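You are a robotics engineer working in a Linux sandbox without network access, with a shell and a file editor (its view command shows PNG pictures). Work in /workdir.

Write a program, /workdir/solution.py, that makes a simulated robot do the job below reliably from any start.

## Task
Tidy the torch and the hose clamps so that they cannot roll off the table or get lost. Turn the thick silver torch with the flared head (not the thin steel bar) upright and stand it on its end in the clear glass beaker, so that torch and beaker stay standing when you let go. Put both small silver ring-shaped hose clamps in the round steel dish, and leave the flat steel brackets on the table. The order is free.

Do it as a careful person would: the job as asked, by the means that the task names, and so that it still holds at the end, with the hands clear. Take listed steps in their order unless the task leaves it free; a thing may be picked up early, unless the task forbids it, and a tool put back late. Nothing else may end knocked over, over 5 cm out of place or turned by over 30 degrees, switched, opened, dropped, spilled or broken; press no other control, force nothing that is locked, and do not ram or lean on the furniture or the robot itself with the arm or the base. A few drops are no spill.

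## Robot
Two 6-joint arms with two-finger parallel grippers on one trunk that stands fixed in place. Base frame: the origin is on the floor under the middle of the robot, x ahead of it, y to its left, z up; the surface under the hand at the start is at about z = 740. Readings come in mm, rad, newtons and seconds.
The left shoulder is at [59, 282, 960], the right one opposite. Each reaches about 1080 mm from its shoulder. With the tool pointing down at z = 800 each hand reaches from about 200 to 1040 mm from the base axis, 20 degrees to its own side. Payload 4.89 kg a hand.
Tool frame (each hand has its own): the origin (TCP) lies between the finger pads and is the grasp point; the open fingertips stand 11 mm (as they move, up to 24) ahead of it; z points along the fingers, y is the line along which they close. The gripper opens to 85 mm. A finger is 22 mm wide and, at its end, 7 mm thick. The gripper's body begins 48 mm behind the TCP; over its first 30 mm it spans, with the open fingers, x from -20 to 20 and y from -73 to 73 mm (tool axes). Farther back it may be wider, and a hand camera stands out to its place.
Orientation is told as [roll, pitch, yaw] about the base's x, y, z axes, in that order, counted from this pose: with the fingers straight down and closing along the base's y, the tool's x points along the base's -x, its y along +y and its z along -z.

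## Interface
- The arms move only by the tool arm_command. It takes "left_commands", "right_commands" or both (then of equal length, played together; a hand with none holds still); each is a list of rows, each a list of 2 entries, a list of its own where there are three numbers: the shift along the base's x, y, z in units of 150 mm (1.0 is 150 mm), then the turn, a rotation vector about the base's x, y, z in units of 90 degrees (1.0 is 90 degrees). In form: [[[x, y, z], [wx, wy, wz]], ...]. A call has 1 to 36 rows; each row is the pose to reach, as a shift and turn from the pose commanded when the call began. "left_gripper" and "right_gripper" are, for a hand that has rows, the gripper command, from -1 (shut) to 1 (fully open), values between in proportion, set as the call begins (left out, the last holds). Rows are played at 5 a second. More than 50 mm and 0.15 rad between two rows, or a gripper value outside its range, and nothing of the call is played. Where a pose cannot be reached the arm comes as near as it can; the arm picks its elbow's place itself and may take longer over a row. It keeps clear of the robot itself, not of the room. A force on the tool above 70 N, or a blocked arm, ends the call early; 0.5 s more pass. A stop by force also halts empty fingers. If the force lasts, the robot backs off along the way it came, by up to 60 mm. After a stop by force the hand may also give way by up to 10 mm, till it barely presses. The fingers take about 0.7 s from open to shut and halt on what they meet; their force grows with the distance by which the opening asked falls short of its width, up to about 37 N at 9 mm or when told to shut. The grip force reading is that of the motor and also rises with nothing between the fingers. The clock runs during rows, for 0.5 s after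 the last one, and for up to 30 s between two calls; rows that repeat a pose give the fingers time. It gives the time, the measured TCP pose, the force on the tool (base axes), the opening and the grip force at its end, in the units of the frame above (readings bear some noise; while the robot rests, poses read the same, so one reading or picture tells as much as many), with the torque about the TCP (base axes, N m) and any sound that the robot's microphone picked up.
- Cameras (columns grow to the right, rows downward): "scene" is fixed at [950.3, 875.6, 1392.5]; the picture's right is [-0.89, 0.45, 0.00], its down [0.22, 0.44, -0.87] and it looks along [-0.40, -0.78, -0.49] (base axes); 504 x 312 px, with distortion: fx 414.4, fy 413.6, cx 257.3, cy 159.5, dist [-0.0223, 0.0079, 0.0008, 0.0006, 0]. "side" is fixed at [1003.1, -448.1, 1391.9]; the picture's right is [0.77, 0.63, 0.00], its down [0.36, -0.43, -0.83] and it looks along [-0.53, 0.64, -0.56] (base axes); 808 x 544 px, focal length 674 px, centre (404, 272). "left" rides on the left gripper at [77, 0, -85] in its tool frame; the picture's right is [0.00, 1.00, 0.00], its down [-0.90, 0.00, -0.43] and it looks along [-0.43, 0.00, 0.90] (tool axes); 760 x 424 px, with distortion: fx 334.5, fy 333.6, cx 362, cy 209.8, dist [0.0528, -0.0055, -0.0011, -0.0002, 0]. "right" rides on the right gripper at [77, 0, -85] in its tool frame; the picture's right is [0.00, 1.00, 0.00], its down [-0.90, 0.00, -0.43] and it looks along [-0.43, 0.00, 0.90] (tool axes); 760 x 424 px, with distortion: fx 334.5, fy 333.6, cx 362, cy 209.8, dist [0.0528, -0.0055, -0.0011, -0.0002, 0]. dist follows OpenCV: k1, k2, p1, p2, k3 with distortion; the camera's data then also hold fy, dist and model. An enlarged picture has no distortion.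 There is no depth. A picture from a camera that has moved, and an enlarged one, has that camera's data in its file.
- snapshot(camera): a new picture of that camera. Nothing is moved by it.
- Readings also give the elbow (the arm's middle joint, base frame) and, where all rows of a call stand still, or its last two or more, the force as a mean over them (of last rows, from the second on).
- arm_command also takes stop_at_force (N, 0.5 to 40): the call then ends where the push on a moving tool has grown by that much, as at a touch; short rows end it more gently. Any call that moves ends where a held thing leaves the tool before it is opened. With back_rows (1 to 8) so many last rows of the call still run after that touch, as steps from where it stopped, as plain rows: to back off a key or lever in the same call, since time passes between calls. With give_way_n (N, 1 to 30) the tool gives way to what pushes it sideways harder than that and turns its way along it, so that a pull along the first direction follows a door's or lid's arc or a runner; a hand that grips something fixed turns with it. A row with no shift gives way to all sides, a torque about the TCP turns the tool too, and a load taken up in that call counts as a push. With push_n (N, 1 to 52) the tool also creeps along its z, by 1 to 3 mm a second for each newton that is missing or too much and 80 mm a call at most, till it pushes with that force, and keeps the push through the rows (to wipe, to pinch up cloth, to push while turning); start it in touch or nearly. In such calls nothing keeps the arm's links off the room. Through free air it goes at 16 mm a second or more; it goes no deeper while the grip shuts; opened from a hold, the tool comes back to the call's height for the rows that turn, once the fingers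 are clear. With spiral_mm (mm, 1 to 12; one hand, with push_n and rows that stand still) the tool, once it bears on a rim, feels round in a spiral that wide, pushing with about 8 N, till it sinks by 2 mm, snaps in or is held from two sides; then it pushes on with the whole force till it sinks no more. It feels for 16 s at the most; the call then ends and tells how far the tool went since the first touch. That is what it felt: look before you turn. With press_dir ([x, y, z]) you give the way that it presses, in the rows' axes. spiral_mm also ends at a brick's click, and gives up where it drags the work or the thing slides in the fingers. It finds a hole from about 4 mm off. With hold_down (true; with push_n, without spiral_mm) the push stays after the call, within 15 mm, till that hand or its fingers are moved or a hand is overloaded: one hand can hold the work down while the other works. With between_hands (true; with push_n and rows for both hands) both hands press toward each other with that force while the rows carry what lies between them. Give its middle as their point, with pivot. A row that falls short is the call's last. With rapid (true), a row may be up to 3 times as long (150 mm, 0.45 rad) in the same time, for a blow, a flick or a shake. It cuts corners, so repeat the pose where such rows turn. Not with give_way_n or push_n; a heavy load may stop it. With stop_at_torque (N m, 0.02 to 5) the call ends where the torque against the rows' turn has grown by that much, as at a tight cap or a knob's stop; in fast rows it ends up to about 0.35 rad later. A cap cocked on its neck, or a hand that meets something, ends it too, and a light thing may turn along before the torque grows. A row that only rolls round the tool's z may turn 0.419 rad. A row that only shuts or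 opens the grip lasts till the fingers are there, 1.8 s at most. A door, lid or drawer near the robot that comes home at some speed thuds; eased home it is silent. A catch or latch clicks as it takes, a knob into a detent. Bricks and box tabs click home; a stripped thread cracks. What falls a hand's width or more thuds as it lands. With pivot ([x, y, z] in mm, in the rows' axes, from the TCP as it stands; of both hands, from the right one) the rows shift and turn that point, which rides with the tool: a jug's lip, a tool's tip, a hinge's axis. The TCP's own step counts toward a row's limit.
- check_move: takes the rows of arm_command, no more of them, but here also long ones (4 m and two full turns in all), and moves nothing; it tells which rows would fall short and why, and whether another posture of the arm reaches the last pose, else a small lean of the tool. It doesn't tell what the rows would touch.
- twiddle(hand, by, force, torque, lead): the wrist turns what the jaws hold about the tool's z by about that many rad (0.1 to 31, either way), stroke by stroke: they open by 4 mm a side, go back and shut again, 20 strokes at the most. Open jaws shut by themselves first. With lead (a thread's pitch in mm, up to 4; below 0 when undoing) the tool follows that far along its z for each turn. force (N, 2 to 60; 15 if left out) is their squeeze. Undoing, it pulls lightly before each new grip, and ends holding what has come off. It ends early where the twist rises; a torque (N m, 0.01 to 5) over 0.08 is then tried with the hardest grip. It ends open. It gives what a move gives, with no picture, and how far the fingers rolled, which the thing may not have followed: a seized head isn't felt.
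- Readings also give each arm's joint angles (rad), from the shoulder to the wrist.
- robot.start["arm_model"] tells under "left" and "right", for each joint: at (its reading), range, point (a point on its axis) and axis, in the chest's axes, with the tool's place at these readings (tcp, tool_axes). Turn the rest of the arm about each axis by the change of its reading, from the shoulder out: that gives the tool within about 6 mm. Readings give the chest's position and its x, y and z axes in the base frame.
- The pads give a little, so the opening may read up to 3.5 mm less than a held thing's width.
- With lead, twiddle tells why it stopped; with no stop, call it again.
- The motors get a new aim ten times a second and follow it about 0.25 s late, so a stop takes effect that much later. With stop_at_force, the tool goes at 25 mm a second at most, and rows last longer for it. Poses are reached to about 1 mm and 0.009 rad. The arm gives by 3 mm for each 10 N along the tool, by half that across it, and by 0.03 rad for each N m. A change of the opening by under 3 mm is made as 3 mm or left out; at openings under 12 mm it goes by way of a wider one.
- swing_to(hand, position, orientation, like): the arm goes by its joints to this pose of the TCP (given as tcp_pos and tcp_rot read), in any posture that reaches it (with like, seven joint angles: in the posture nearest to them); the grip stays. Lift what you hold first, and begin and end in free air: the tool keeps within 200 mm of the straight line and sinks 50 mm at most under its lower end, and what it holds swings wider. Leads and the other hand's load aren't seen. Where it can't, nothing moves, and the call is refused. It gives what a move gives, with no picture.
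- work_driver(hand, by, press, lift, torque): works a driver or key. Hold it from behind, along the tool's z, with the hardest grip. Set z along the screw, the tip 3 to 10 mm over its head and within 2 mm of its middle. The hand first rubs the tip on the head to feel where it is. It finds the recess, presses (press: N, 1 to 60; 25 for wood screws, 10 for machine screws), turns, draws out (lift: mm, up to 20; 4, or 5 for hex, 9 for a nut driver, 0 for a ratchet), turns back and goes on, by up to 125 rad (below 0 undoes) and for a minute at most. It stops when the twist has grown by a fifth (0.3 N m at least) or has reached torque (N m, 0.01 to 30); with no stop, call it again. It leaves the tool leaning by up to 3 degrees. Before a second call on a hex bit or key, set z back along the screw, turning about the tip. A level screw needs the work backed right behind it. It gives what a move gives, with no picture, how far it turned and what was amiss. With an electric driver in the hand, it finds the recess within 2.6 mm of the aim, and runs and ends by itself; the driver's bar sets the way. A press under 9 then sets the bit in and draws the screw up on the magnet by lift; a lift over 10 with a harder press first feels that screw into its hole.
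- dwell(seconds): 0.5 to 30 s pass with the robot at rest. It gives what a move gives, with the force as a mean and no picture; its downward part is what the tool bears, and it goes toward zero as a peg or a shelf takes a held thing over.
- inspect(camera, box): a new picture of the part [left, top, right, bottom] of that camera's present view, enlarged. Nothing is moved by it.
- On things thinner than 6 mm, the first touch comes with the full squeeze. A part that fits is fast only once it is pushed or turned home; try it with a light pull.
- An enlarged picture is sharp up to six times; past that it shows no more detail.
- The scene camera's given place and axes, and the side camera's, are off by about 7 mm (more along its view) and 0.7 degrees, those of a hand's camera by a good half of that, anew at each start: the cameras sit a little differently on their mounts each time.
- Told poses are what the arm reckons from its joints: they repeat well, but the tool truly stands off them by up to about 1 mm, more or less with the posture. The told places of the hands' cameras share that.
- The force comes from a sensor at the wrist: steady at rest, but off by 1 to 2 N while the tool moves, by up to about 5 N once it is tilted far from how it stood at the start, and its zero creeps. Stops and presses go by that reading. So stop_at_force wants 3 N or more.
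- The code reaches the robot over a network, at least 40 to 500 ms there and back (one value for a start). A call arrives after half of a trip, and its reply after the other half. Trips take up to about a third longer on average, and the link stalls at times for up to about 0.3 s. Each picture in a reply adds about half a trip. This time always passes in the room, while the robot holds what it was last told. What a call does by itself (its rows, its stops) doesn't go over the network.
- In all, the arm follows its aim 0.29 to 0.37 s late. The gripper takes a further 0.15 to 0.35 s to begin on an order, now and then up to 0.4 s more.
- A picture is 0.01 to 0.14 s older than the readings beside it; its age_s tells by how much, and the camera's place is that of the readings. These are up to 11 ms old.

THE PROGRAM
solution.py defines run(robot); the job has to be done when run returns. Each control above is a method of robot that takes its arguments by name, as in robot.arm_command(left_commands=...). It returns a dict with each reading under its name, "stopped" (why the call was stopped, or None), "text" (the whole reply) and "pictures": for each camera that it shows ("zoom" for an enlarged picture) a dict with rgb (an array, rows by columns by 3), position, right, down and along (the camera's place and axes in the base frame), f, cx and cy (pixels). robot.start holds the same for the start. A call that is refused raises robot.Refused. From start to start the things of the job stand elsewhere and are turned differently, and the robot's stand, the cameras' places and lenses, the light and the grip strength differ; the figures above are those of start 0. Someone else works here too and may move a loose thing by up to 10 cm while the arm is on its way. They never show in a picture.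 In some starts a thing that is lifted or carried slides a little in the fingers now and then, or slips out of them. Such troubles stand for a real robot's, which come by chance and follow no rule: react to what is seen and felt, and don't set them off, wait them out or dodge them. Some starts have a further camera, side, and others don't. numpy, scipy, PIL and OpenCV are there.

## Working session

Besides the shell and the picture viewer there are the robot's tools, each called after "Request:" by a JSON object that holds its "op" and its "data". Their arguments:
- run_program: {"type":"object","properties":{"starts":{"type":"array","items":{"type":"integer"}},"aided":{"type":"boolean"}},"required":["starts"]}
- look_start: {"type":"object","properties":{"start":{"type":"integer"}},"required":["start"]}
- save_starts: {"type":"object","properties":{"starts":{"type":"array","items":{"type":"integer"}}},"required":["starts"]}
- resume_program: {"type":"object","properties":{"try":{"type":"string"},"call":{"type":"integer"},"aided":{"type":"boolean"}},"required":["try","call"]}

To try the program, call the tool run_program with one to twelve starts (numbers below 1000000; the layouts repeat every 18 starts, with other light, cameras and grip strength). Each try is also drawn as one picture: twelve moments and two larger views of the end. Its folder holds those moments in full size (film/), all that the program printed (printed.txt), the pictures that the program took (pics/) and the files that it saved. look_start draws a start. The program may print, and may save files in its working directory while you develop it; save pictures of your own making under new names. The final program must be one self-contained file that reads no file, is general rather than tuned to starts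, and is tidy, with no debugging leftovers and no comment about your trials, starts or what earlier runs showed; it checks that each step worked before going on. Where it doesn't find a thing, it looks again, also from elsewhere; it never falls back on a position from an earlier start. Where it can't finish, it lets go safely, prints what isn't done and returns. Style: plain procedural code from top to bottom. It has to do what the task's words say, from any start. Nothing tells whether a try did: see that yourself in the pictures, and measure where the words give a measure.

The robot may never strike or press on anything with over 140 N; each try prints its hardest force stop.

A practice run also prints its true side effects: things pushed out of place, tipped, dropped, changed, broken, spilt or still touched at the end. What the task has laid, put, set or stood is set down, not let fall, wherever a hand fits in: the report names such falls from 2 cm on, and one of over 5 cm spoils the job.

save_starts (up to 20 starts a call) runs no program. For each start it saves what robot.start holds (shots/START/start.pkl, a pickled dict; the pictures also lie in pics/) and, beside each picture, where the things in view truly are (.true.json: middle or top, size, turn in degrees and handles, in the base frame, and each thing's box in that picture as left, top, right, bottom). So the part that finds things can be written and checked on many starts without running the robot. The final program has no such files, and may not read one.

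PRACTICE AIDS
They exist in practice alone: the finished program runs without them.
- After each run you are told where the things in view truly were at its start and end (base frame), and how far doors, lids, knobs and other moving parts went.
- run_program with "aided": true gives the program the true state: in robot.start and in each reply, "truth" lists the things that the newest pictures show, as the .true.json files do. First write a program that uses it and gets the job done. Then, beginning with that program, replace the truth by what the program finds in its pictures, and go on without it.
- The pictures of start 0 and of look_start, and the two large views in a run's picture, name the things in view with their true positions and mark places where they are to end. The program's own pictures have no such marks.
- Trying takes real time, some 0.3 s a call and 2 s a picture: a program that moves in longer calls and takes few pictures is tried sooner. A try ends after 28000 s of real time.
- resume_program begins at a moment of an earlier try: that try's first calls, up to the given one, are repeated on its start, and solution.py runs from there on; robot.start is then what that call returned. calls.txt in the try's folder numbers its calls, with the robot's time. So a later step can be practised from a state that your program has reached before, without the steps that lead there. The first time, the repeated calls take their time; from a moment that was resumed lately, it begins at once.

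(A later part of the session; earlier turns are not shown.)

Request:
{"op": "run_program", "data": {"starts": [400000,401801,403602,405403,407204,409005,410806,412607,414408], "aided": false}}

```text
start 400000: the program ran to its end; ended at 235 s after 123 calls; force stops 0; side effects: none; picture: runs/021_start400000/film.png
truly, at the start (base frame, mm): torch middle [590.0, -206.0, 762.0], turned 87.0 degrees; measuring beaker middle [434.0, -528.0, 787.0], turned 7.0 degrees; hose clamp middle [919.0, 204.0, 750.0], turned -90.0 degrees; parts dish middle [530.0, 185.0, 761.0], turned 107.0 degrees; hose clamp middle [949.0, 139.0, 750.0], turned -90.0 degrees; plus key middle [766.0, 196.0, 785.0], slid to -0.0 (shut 0.0, open 2.0); power key middle [753.0, 194.0, 771.0], slid to -0.0 (shut 0.0, open 2.0); minus key middle [740.0, 192.0, 757.0], slid to -0.0 (shut 0.0, open 2.0); handlebar display middle [783.0, 169.0, 767.0], turned -90.0 degrees; extension bar middle [550.0, -6.0, 749.0], turned 0.0 degrees; display lead middle [773.0, 289.0, 752.0]; zip slider middle [808.0, 63.0, 765.0], slid to 0.0 (shut 0.0, open 197.0); throttle grip middle [855.0, 281.0, 760.0], turned to -0.0 degrees (shut 0.0, open 65.0); left clamp screw middle [913.0, 185.0, 750.0], turned to 0.0 degrees (shut 0.0, open 360.0)
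truly, at the end (base frame, mm): torch middle [434.0, -528.0, 826.0], turned -81.0 degrees; measuring beaker middle [434.0, -528.0, 787.0], turned 7.0 degrees; hose clamp middle [530.0, 210.0, 760.0], turned -87.0 degrees; parts dish middle [530.0, 185.0, 761.0], turned 107.0 degrees; hose clamp middle [516.0, 151.0, 760.0], turned -68.0 degrees; left clamp band middle [550.0, 214.0, 760.0], turned to 0.0 degrees (shut 0.0, open 15.0); left clamp screw middle [524.0, 191.0, 760.0], turned to 0.3 degrees (shut 0.0, open 360.0)
truly, parts that move: plus key slides from 0 (shut) to 2 (open) mm: -0 at the start, -0 to -0 on the way, -0 at the end; power key slides from 0 (shut) to 2 (open) mm: -0 at the start, -0 to -0 on the way, -0 at the end; minus key slides from 0 (shut) to 2 (open) mm: -0 at the start, -0 to -0 on the way, -0 at the end; zip slider slides from 0 (shut) to 197 (open) mm: 0 at the start, 0 to 0 on the way, 0 at the end; throttle grip turns from 0 (shut) to 65 (open) degrees: -0 at the start, -0 to -0 on the way, -0 at the end; left clamp screw turns from 0 (shut) to 360 (open) degrees: 0 at the start, 0 to 0.3 on the way, 0.3 at the end; left clamp band turns from 0 (shut) to 15 (open) degrees: -0 at the start, -0 to -0 on the way, 0 at the end; cut-off lever turns from 0 (shut) to 26 (open) degrees: -0 at the start, -0 to -0 on the way, -0 at the end
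Done: both hose clamps lie in the dish and the torch stands in the beaker.

start 401801: the program ran to its end; ended at 268 s after 125 calls; force stops 0; side effects: none; picture: runs/021_start401801/film.png
truly, at the start (base frame, mm): torch middle [597.0, -91.0, 762.0], turned 30.0 degrees; measuring beaker middle [610.0, -238.0, 787.0], turned 11.0 degrees; hose clamp middle [869.0, 304.0, 750.0], turned -90.0 degrees; parts dish middle [410.0, 348.0, 761.0], turned 82.0 degrees; hose clamp middle [899.0, 239.0, 750.0], turned -90.0 degrees; plus key middle [716.0, 296.0, 785.0], slid to -0.0 (shut 0.0, open 2.0); power key middle [703.0, 294.0, 771.0], slid to -0.0 (shut 0.0, open 2.0); display lead middle [723.0, 389.0, 752.0]; minus key middle [690.0, 293.0, 757.0], slid to -0.0 (shut 0.0, open 2.0); handlebar display middle [733.0, 269.0, 767.0], turned -90.0 degrees; throttle grip middle [804.0, 381.0, 760.0], turned to -0.0 degrees (shut 0.0, open 65.0); extension bar middle [500.0, 207.0, 749.0], turned 0.0 degrees; twist throttle middle [880.0, 385.0, 761.0], turned -78.0 degrees; zip slider middle [758.0, 163.0, 765.0], slid to 0.0 (shut 0.0, open 197.0); left clamp screw middle [863.0, 286.0, 750.0], turned to 0.0 degrees (shut 0.0, open 360.0)
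truly, at the end (base frame, mm): torch middle [612.0, -237.0, 826.0], turned -97.0 degrees; measuring beaker middle [610.0, -238.0, 787.0], turned 11.0 degrees; hose clamp middle [389.0, 325.0, 760.0], turned -115.0 degrees; parts dish middle [410.0, 348.0, 761.0], turned 82.0 degrees; hose clamp middle [416.0, 371.0, 760.0], turned -92.0 degrees; right clamp band middle [436.0, 374.0, 760.0], turned to 0.0 degrees (shut 0.0, open 15.0); right clamp screw middle [409.0, 353.0, 760.0], turned to 0.3 degrees (shut 0.0, open 360.0); left clamp band middle [408.0, 320.0, 760.0], turned to 0.0 degrees (shut 0.0, open 15.0); left clamp screw middle [375.0, 311.0, 760.0], turned to 0.3 degrees (shut 0.0, open 360.0); extension bar middle [500.0, 207.0, 749.0], turned 0.0 degrees
truly, parts that move: plus key slides from 0 (shut) to 2 (open) mm: -0 at the start, -0 to -0 on the way, -0 at the end; power key slides from 0 (shut) to 2 (open) mm: -0 at the start, -0 to -0 on the way, -0 at the end; minus key slides from 0 (shut) to 2 (open) mm: -0 at the start, -0 to -0 on the way, -0 at the end; throttle grip turns from 0 (shut) to 65 (open) degrees: -0 at the start, -0 to -0 on the way, -0 at the end; zip slider slides from 0 (shut) to 197 (open) mm: 0 at the start, 0 to 0 on the way, 0 at the end; left clamp screw turns from 0 (shut) to 360 (open) degrees: 0 at the start, 0 to 0.3 on the way, 0.3 at the end; case lid turns from 0 (shut) to 170 (open) degrees: -0 at the start, -0 to -0 on the way, -0 at the end; left clamp band turns from 0 (shut) to 15 (open) degrees: -0 at the start, -0 to -0 on the way, 0 at the end
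Done: both hose clamps lie in the dish and the torch stands in the beaker.

start 403602: the program ran to its end; ended at 245 s after 127 calls; force stops 0; side effects: none; picture: runs/021_start403602/film.png
truly, at the start (base frame, mm): torch middle [573.0, -164.0, 762.0], turned -34.0 degrees; measuring beaker middle [477.0, -596.0, 787.0], turned 113.0 degrees; hose clamp middle [869.0, 304.0, 750.0], turned -90.0 degrees; parts dish middle [473.0, 91.0, 761.0], turned 20.0 degrees; hose clamp middle [899.0, 239.0, 750.0], turned -90.0 degrees; plus key middle [716.0, 296.0, 785.0], slid to -0.0 (shut 0.0, open 2.0); power key middle [703.0, 294.0, 771.0], slid to -0.0 (shut 0.0, open 2.0); handlebar display middle [733.0, 269.0, 767.0], turned -90.0 degrees; minus key middle [690.0, 292.0, 757.0], slid to -0.0 (shut 0.0, open 2.0); zip slider middle [758.0, 163.0, 765.0], slid to 0.0 (shut 0.0, open 197.0); display lead middle [723.0, 389.0, 752.0]; throttle grip middle [805.0, 381.0, 760.0], turned to -0.0 degrees (shut 0.0, open 65.0); left clamp screw middle [863.0, 285.0, 750.0], turned to 0.0 degrees (shut 0.0, open 360.0); case lid middle [868.0, 88.0, 780.0], turned to -0.0 degrees (shut 0.0, open 170.0); extension bar middle [500.0, -52.0, 749.0], turned 0.0 degrees; right clamp screw middle [892.0, 220.0, 750.0], turned to -0.0 degrees (shut 0.0, open 360.0)
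truly, at the end (base frame, mm): torch middle [476.0, -595.0, 826.0], turned 69.0 degrees; measuring beaker middle [477.0, -596.0, 787.0], turned 113.0 degrees; hose clamp middle [452.0, 69.0, 760.0], turned -117.0 degrees; parts dish middle [473.0, 91.0, 761.0], turned 20.0 degrees; hose clamp middle [479.0, 115.0, 760.0], turned -91.0 degrees
truly, parts that move: plus key slides from 0 (shut) to 2 (open) mm: -0 at the start, -0 to -0 on the way, -0 at the end; power key slides from 0 (shut) to 2 (open) mm: -0 at the start, -0 to -0 on the way, -0 at the end; minus key slides from 0 (shut) to 2 (open) mm: -0 at the start, -0 to -0 on the way, -0 at the end; zip slider slides from 0 (shut) to 197 (open) mm: 0 at the start, 0 to 0 on the way, 0 at the end; throttle grip turns from 0 (shut) to 65 (open) degrees: -0 at the start, -0 to -0 on the way, -0 at the end; left clamp screw turns from 0 (shut) to 360 (open) degrees: 0 at the start, 0 to 0.3 on the way, 0.3 at the end; case lid turns from 0 (shut) to 170 (open) degrees: -0 at the start, -0 to -0 on the way, -0 at the end; right clamp screw turns from 0 (shut) to 360 (open) degrees: -0 at the start, -0 to 0.3 on the way, 0.3 at the end
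Done: both hose clamps lie in the dish and the torch stands in the beaker.

start 405403: the program ran to its end; ended at 329 s after 142 calls; force stops 0; side effects: none; picture: runs/021_start405403/film.png
truly, at the start (base frame, mm): torch middle [554.0, 76.0, 762.0], turned 171.0 degrees; measuring beaker middle [542.0, -58.0, 787.0], turned -32.0 degrees; hose clamp middle [819.0, 304.0, 750.0], turned -90.0 degrees; parts dish middle [468.0, 648.0, 761.0], turned 110.0 degrees; hose clamp middle [849.0, 239.0, 750.0], turned -90.0 degrees; zip slider middle [708.0, 163.0, 765.0], slid to 0.0 (shut 0.0, open 197.0); case lid middle [818.0, 88.0, 780.0], turned to -0.0 degrees (shut 0.0, open 170.0); plus key middle [666.0, 296.0, 785.0], slid to -0.0 (shut 0.0, open 2.0); display lead middle [673.0, 389.0, 752.0]; power key middle [653.0, 294.0, 771.0], slid to -0.0 (shut 0.0, open 2.0); minus key middle [640.0, 292.0, 757.0], slid to -0.0 (shut 0.0, open 2.0); handlebar display middle [683.0, 269.0, 767.0], turned -90.0 degrees; zip case middle [818.0, 88.0, 754.0], turned -78.0 degrees; extension bar middle [450.0, 293.0, 749.0], turned 0.0 degrees; throttle grip middle [755.0, 381.0, 760.0], turned to -0.0 degrees (shut 0.0, open 65.0)
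truly, at the end (base frame, mm): torch middle [543.0, -59.0, 826.0], turned -6.0 degrees; measuring beaker middle [542.0, -58.0, 787.0], turned -32.0 degrees; hose clamp middle [454.0, 620.0, 760.0], turned -98.0 degrees; parts dish middle [468.0, 648.0, 761.0], turned 110.0 degrees; hose clamp middle [475.0, 672.0, 760.0], turned -91.0 degrees; left clamp screw middle [445.0, 603.0, 760.0], turned to 0.4 degrees (shut 0.0, open 360.0); left clamp band middle [474.0, 620.0, 760.0], turned to 0.0 degrees (shut 0.0, open 15.0); extension bar middle [450.0, 293.0, 749.0], turned 0.0 degrees; right clamp band middle [495.0, 675.0, 760.0], turned to 0.0 degrees (shut 0.0, open 15.0); plus key middle [666.0, 296.0, 785.0], slid to -0.0 (shut 0.0, open 2.0); display lead middle [673.0, 389.0, 752.0]; power key middle [653.0, 294.0, 771.0], slid to -0.0 (shut 0.0, open 2.0); minus key middle [640.0, 292.0, 757.0], slid to -0.0 (shut 0.0, open 2.0)
truly, parts that move: zip slider slides from 0 (shut) to 197 (open) mm: 0 at the start, 0 to 0 on the way, 0 at the end; case lid turns from 0 (shut) to 170 (open) degrees: -0 at the start, -0 to -0 on the way, -0 at the end; plus key slides from 0 (shut) to 2 (open) mm: -0 at the start, -0 to -0 on the way, -0 at the end; power key slides from 0 (shut) to 2 (open) mm: -0 at the start, -0 to -0 on the way, -0 at the end; minus key slides from 0 (shut) to 2 (open) mm: -0 at the start, -0 to -0 on the way, -0 at the end; throttle grip turns from 0 (shut) to 65 (open) degrees: -0 at the start, -0 to -0 on the way, -0 at the end; left clamp screw turns from 0 (shut) to 360 (open) degrees: 0 at the start, 0 to 0.4 on the way, 0.4 at the end; left clamp band turns from 0 (shut) to 15 (open) degrees: -0 at the start, -0 to -0 on the way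, 0 at the end
Done: both hose clamps lie in the dish and the torch stands in the beaker.

start 407204: the program ran to its end; ended at 251 s after 129 calls; force stops 0; side effects: none; picture: runs/021_start407204/film.png
truly, at the start (base frame, mm): torch middle [583.0, 62.0, 762.0], turned 66.0 degrees; measuring beaker middle [526.0, -305.0, 787.0], turned 98.0 degrees; hose clamp middle [869.0, 254.0, 750.0], turned -90.0 degrees; parts dish middle [526.0, 486.0, 761.0], turned 132.0 degrees; hose clamp middle [899.0, 189.0, 750.0], turned -90.0 degrees; display lead middle [723.0, 339.0, 752.0]; plus key middle [716.0, 246.0, 785.0], slid to -0.0 (shut 0.0, open 2.0); power key middle [703.0, 244.0, 771.0], slid to -0.0 (shut 0.0, open 2.0); minus key middle [690.0, 243.0, 757.0], slid to -0.0 (shut 0.0, open 2.0); throttle grip middle [804.0, 331.0, 760.0], turned to -0.0 degrees (shut 0.0, open 65.0); handlebar display middle [733.0, 219.0, 767.0], turned -90.0 degrees; extension bar middle [500.0, 241.0, 749.0], turned 0.0 degrees; twist throttle middle [880.0, 335.0, 761.0], turned -78.0 degrees; throttle lead middle [864.0, 553.0, 744.0]; torque arm middle [878.0, 265.0, 742.0], turned -90.0 degrees; left clamp screw middle [863.0, 236.0, 750.0], turned to 0.0 degrees (shut 0.0, open 360.0)
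truly, at the end (base frame, mm): torch middle [526.0, -304.0, 826.0], turned -65.0 degrees; measuring beaker middle [526.0, -305.0, 787.0], turned 98.0 degrees; hose clamp middle [511.0, 458.0, 760.0], turned -100.0 degrees; parts dish middle [526.0, 486.0, 761.0], turned 132.0 degrees; hose clamp middle [532.0, 511.0, 760.0], turned -95.0 degrees; left clamp screw middle [502.0, 440.0, 760.0], turned to 0.3 degrees (shut 0.0, open 360.0); left clamp band middle [532.0, 457.0, 760.0], turned to 0.0 degrees (shut 0.0, open 15.0); right clamp band middle [553.0, 512.0, 760.0], turned to 0.0 degrees (shut 0.0, open 15.0); extension bar middle [500.0, 241.0, 749.0], turned 0.0 degrees
truly, parts that move: plus key slides from 0 (shut) to 2 (open) mm: -0 at the start, -0 to -0 on the way, -0 at the end; power key slides from 0 (shut) to 2 (open) mm: -0 at the start, -0 to -0 on the way, -0 at the end; minus key slides from 0 (shut) to 2 (open) mm: -0 at the start, -0 to -0 on the way, -0 at the end; throttle grip turns from 0 (shut) to 65 (open) degrees: -0 at the start, -0 to -0 on the way, -0 at the end; left clamp screw turns from 0 (shut) to 360 (open) degrees: 0 at the start, 0 to 0.3 on the way, 0.3 at the end; zip slider slides from 0 (shut) to 197 (open) mm: 0 at the start, 0 to 0 on the way, 0 at the end; left clamp band turns from 0 (shut) to 15 (open) degrees: -0 at the start, -0 to -0 on the way, 0 at the end; right clamp screw turns from 0 (shut) to 360 (open) degrees: -0 at the start, -0 to 0.3 on the way, 0.3 at the end
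Done: both hose clamps lie in the dish and the torch stands in the beaker.

start 409005: the program ran to its end; ended at 237 s after 124 calls; force stops 0; side effects: none; picture: runs/021_start409005/film.png
truly, at the start (base frame, mm): torch middle [492.0, 52.0, 762.0], turned 133.0 degrees; measuring beaker middle [498.0, -110.0, 787.0], turned -161.0 degrees; hose clamp middle [869.0, 204.0, 750.0], turned -90.0 degrees; parts dish middle [480.0, 476.0, 761.0], turned 116.0 degrees; hose clamp middle [899.0, 139.0, 750.0], turned -90.0 degrees; display lead middle [723.0, 289.0, 752.0]; display plug middle [725.0, 646.0, 744.0], turned 180.0 degrees; zip slider middle [758.0, 63.0, 765.0], slid to 0.0 (shut 0.0, open 197.0); throttle lead middle [864.0, 502.0, 744.0]; throttle grip middle [805.0, 281.0, 760.0], turned to -0.0 degrees (shut 0.0, open 65.0); plus key middle [716.0, 196.0, 785.0], slid to -0.0 (shut 0.0, open 2.0); power key middle [703.0, 194.0, 771.0], slid to -0.0 (shut 0.0, open 2.0); minus key middle [690.0, 192.0, 757.0], slid to -0.0 (shut 0.0, open 2.0); handlebar display middle [733.0, 169.0, 767.0], turned -90.0 degrees; extension bar middle [500.0, 218.0, 749.0], turned 0.0 degrees; case lid middle [868.0, -12.0, 780.0], turned to -0.0 degrees (shut 0.0, open 170.0)
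truly, at the end (base frame, mm): torch middle [496.0, -110.0, 826.0], turned -82.0 degrees; measuring beaker middle [498.0, -110.0, 787.0], turned -161.0 degrees; hose clamp middle [466.0, 448.0, 760.0], turned -95.0 degrees; parts dish middle [480.0, 476.0, 761.0], turned 116.0 degrees; hose clamp middle [488.0, 500.0, 760.0], turned -95.0 degrees; left clamp screw middle [458.0, 430.0, 760.0], turned to 0.4 degrees (shut 0.0, open 360.0); right clamp screw middle [480.0, 482.0, 760.0], turned to 0.4 degrees (shut 0.0, open 360.0); left clamp band middle [487.0, 449.0, 760.0], turned to 0.0 degrees (shut 0.0, open 15.0); right clamp band middle [508.0, 502.0, 760.0], turned to 0.0 degrees (shut 0.0, open 15.0); extension bar middle [500.0, 218.0, 749.0], turned 0.0 degrees
truly, parts that move: zip slider slides from 0 (shut) to 197 (open) mm: 0 at the start, 0 to 0 on the way, 0 at the end; throttle grip turns from 0 (shut) to 65 (open) degrees: -0 at the start, -0 to -0 on the way, -0 at the end; plus key slides from 0 (shut) to 2 (open) mm: -0 at the start, -0 to -0 on the way, -0 at the end; power key slides from 0 (shut) to 2 (open) mm: -0 at the start, -0 to -0 on the way, -0 at the end; minus key slides from 0 (shut) to 2 (open) mm: -0 at the start, -0 to -0 on the way, -0 at the end; case lid turns from 0 (shut) to 170 (open) degrees: -0 at the start, -0 to -0 on the way, -0 at the end; left clamp screw turns from 0 (shut) to 360 (open) degrees: 0 at the start, 0 to 0.4 on the way, 0.4 at the end; left clamp band turns from 0 (shut) to 15 (open) degrees: -0 at the start, -0 to -0 on the way, 0 at the end
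Done: both hose clamps lie in the dish and the torch stands in the beaker.

start 410806: the program ran to its end; ended at 264 s after 125 calls; force stops 0; side effects: none; picture: runs/021_start410806/film.png
truly, at the start (base frame, mm): torch middle [638.0, 48.0, 762.0], turned 106.0 degrees; measuring beaker middle [475.0, -132.0, 787.0], turned 88.0 degrees; hose clamp middle [869.0, 254.0, 750.0], turned -90.0 degrees; parts dish middle [512.0, 407.0, 761.0], turned -36.0 degrees; hose clamp middle [899.0, 189.0, 750.0], turned -90.0 degrees; extension bar middle [500.0, 140.0, 749.0], turned 0.0 degrees; plus key middle [716.0, 246.0, 785.0], slid to -0.0 (shut 0.0, open 2.0); power key middle [703.0, 244.0, 771.0], slid to -0.0 (shut 0.0, open 2.0)
truly, at the end (base frame, mm): torch middle [474.0, -130.0, 826.0], turned -82.0 degrees; measuring beaker middle [475.0, -132.0, 787.0], turned 88.0 degrees; hose clamp middle [491.0, 383.0, 760.0], turned -114.0 degrees; parts dish middle [512.0, 407.0, 761.0], turned -36.0 degrees; hose clamp middle [518.0, 429.0, 760.0], turned -92.0 degrees; right clamp band middle [538.0, 431.0, 760.0], turned to 0.0 degrees (shut 0.0, open 15.0); left clamp band middle [511.0, 377.0, 760.0], turned to 0.0 degrees (shut 0.0, open 15.0)
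truly, parts that move: plus key slides from 0 (shut) to 2 (open) mm: -0 at the start, -0 to -0 on the way, -0 at the end; power key slides from 0 (shut) to 2 (open) mm: -0 at the start, -0 to -0 on the way, -0 at the end; minus key slides from 0 (shut) to 2 (open) mm: -0 at the start, -0 to -0 on the way, -0 at the end; zip slider slides from 0 (shut) to 197 (open) mm: 0 at the start, 0 to 0 on the way, 0 at the end; throttle grip turns from 0 (shut) to 65 (open) degrees: -0 at the start, -0 to -0 on the way, -0 at the end; left clamp screw turns from 0 (shut) to 360 (open) degrees: 0 at the start, 0 to 0.4 on the way, 0.4 at the end; left clamp band turns from 0 (shut) to 15 (open) degrees: -0 at the start, -0 to -0 on the way, 0 at the end; right clamp screw turns from 0 (shut) to 360 (open) degrees: -0 at the start, -0 to 0.4 on the way, 0.4 at the end
Done: both hose clamps lie in the dish and the torch stands in the beaker.

start 412607: the program ran to its end; ended at 271 s after 129 calls; force stops 0; side effects: none; picture: runs/021_start412607/film.png
truly, at the start (base frame, mm): torch middle [593.0, -33.0, 762.0], turned 141.0 degrees; measuring beaker middle [396.0, -208.0, 787.0], turned 154.0 degrees; hose clamp middle [869.0, 304.0, 750.0], turned -90.0 degrees; parts dish middle [528.0, 560.0, 761.0], turned 109.0 degrees; hose clamp middle [899.0, 239.0, 750.0], turned -90.0 degrees; display lead middle [723.0, 389.0, 752.0]; plus key middle [716.0, 296.0, 785.0], slid to -0.0 (shut 0.0, open 2.0); power key middle [703.0, 294.0, 771.0], slid to -0.0 (shut 0.0, open 2.0); minus key middle [690.0, 292.0, 757.0], slid to -0.0 (shut 0.0, open 2.0); throttle grip middle [805.0, 381.0, 760.0], turned to -0.0 degrees (shut 0.0, open 65.0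); handlebar display middle [733.0, 269.0, 767.0], turned -90.0 degrees; extension bar middle [500.0, 221.0, 749.0], turned 0.0 degrees; zip slider middle [758.0, 163.0, 765.0], slid to 0.0 (shut 0.0, open 197.0); display plug middle [725.0, 746.0, 744.0], turned 180.0 degrees; twist throttle middle [880.0, 385.0, 761.0], turned -78.0 degrees; throttle lead middle [864.0, 602.0, 744.0]
truly, at the end (base frame, mm): torch middle [394.0, -207.0, 826.0], turned -81.0 degrees; measuring beaker middle [396.0, -208.0, 787.0], turned 154.0 degrees; hose clamp middle [512.0, 533.0, 760.0], turned -101.0 degrees; parts dish middle [528.0, 560.0, 761.0], turned 109.0 degrees; hose clamp middle [535.0, 584.0, 760.0], turned -90.0 degrees; left clamp band middle [533.0, 533.0, 760.0], turned to 0.0 degrees (shut 0.0, open 15.0); right clamp band middle [555.0, 587.0, 760.0], turned to 0.0 degrees (shut 0.0, open 15.0); extension bar middle [500.0, 221.0, 749.0], turned 0.0 degrees
truly, parts that move: plus key slides from 0 (shut) to 2 (open) mm: -0 at the start, -0 to -0 on the way, -0 at the end; power key slides from 0 (shut) to 2 (open) mm: -0 at the start, -0 to -0 on the way, -0 at the end; minus key slides from 0 (shut) to 2 (open) mm: -0 at the start, -0 to -0 on the way, -0 at the end; throttle grip turns from 0 (shut) to 65 (open) degrees: -0 at the start, -0 to -0 on the way, -0 at the end; zip slider slides from 0 (shut) to 197 (open) mm: 0 at the start, 0 to 0 on the way, 0 at the end; left clamp screw turns from 0 (shut) to 360 (open) degrees: 0 at the start, 0 to 0.3 on the way, 0.3 at the end; case lid turns from 0 (shut) to 170 (open) degrees: -0 at the start, -0 to -0 on the way, -0 at the end; left clamp band turns from 0 (shut) to 15 (open) degrees: -0 at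 the start, -0 to -0 on the way, 0 at the end
Done: both hose clamps lie in the dish and the torch stands in the beaker.

start 414408: the program ran to its end; ended at 270 s after 123 calls; force stops 0; side effects: none; picture: runs/021_start414408/film.png
truly, at the start (base frame, mm): torch middle [648.0, -240.0, 762.0], turned -156.0 degrees; measuring beaker middle [614.0, -485.0, 787.0], turned 40.0 degrees; hose clamp middle [919.0, 204.0, 750.0], turned -90.0 degrees; parts dish middle [518.0, 90.0, 761.0], turned -52.0 degrees; hose clamp middle [949.0, 139.0, 750.0], turned -90.0 degrees; plus key middle [766.0, 196.0, 785.0], slid to -0.0 (shut 0.0, open 2.0); power key middle [753.0, 194.0, 771.0], slid to -0.0 (shut 0.0, open 2.0); minus key middle [740.0, 193.0, 757.0], slid to -0.0 (shut 0.0, open 2.0); handlebar display middle [783.0, 169.0, 767.0], turned -90.0 degrees; display lead middle [773.0, 289.0, 752.0]; zip slider middle [808.0, 63.0, 765.0], slid to 0.0 (shut 0.0, open 197.0); throttle grip middle [854.0, 281.0, 760.0], turned to -0.0 degrees (shut 0.0, open 65.0); left clamp screw middle [913.0, 186.0, 750.0], turned to 0.0 degrees (shut 0.0, open 360.0); twist throttle middle [930.0, 285.0, 761.0], turned -78.0 degrees; torque arm middle [928.0, 215.0, 742.0], turned -90.0 degrees; left clamp band middle [939.0, 207.0, 750.0], turned to -0.0 degrees (shut 0.0, open 15.0)
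truly, at the end (base frame, mm): torch middle [617.0, -484.0, 826.0], turned 99.0 degrees; measuring beaker middle [614.0, -485.0, 787.0], turned 40.0 degrees; hose clamp middle [483.0, 96.0, 760.0], turned -142.0 degrees; parts dish middle [518.0, 90.0, 761.0], turned -52.0 degrees; hose clamp middle [538.0, 82.0, 760.0], turned -92.0 degrees
truly, parts that move: plus key slides from 0 (shut) to 2 (open) mm: -0 at the start, -0 to -0 on the way, -0 at the end; power key slides from 0 (shut) to 2 (open) mm: -0 at the start, -0 to -0 on the way, -0 at the end; minus key slides from 0 (shut) to 2 (open) mm: -0 at the start, -0 to -0 on the way, -0 at the end; zip slider slides from 0 (shut) to 197 (open) mm: 0 at the start, 0 to 0 on the way, 0 at the end; throttle grip turns from 0 (shut) to 65 (open) degrees: -0 at the start, -0 to -0 on the way, -0 at the end; left clamp screw turns from 0 (shut) to 360 (open) degrees: 0 at the start, 0 to 0.4 on the way, 0.4 at the end; left clamp band turns from 0 (shut) to 15 (open) degrees: -0 at the start, -0 to -0 on the way, 0 at the end; cut-off lever turns from 0 (shut) to 26 (open) degrees: -0 at the start, -0 to -0 on the way, -0 at the end
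Done: both hose clamps lie in the dish and the torch stands in the beaker.
```

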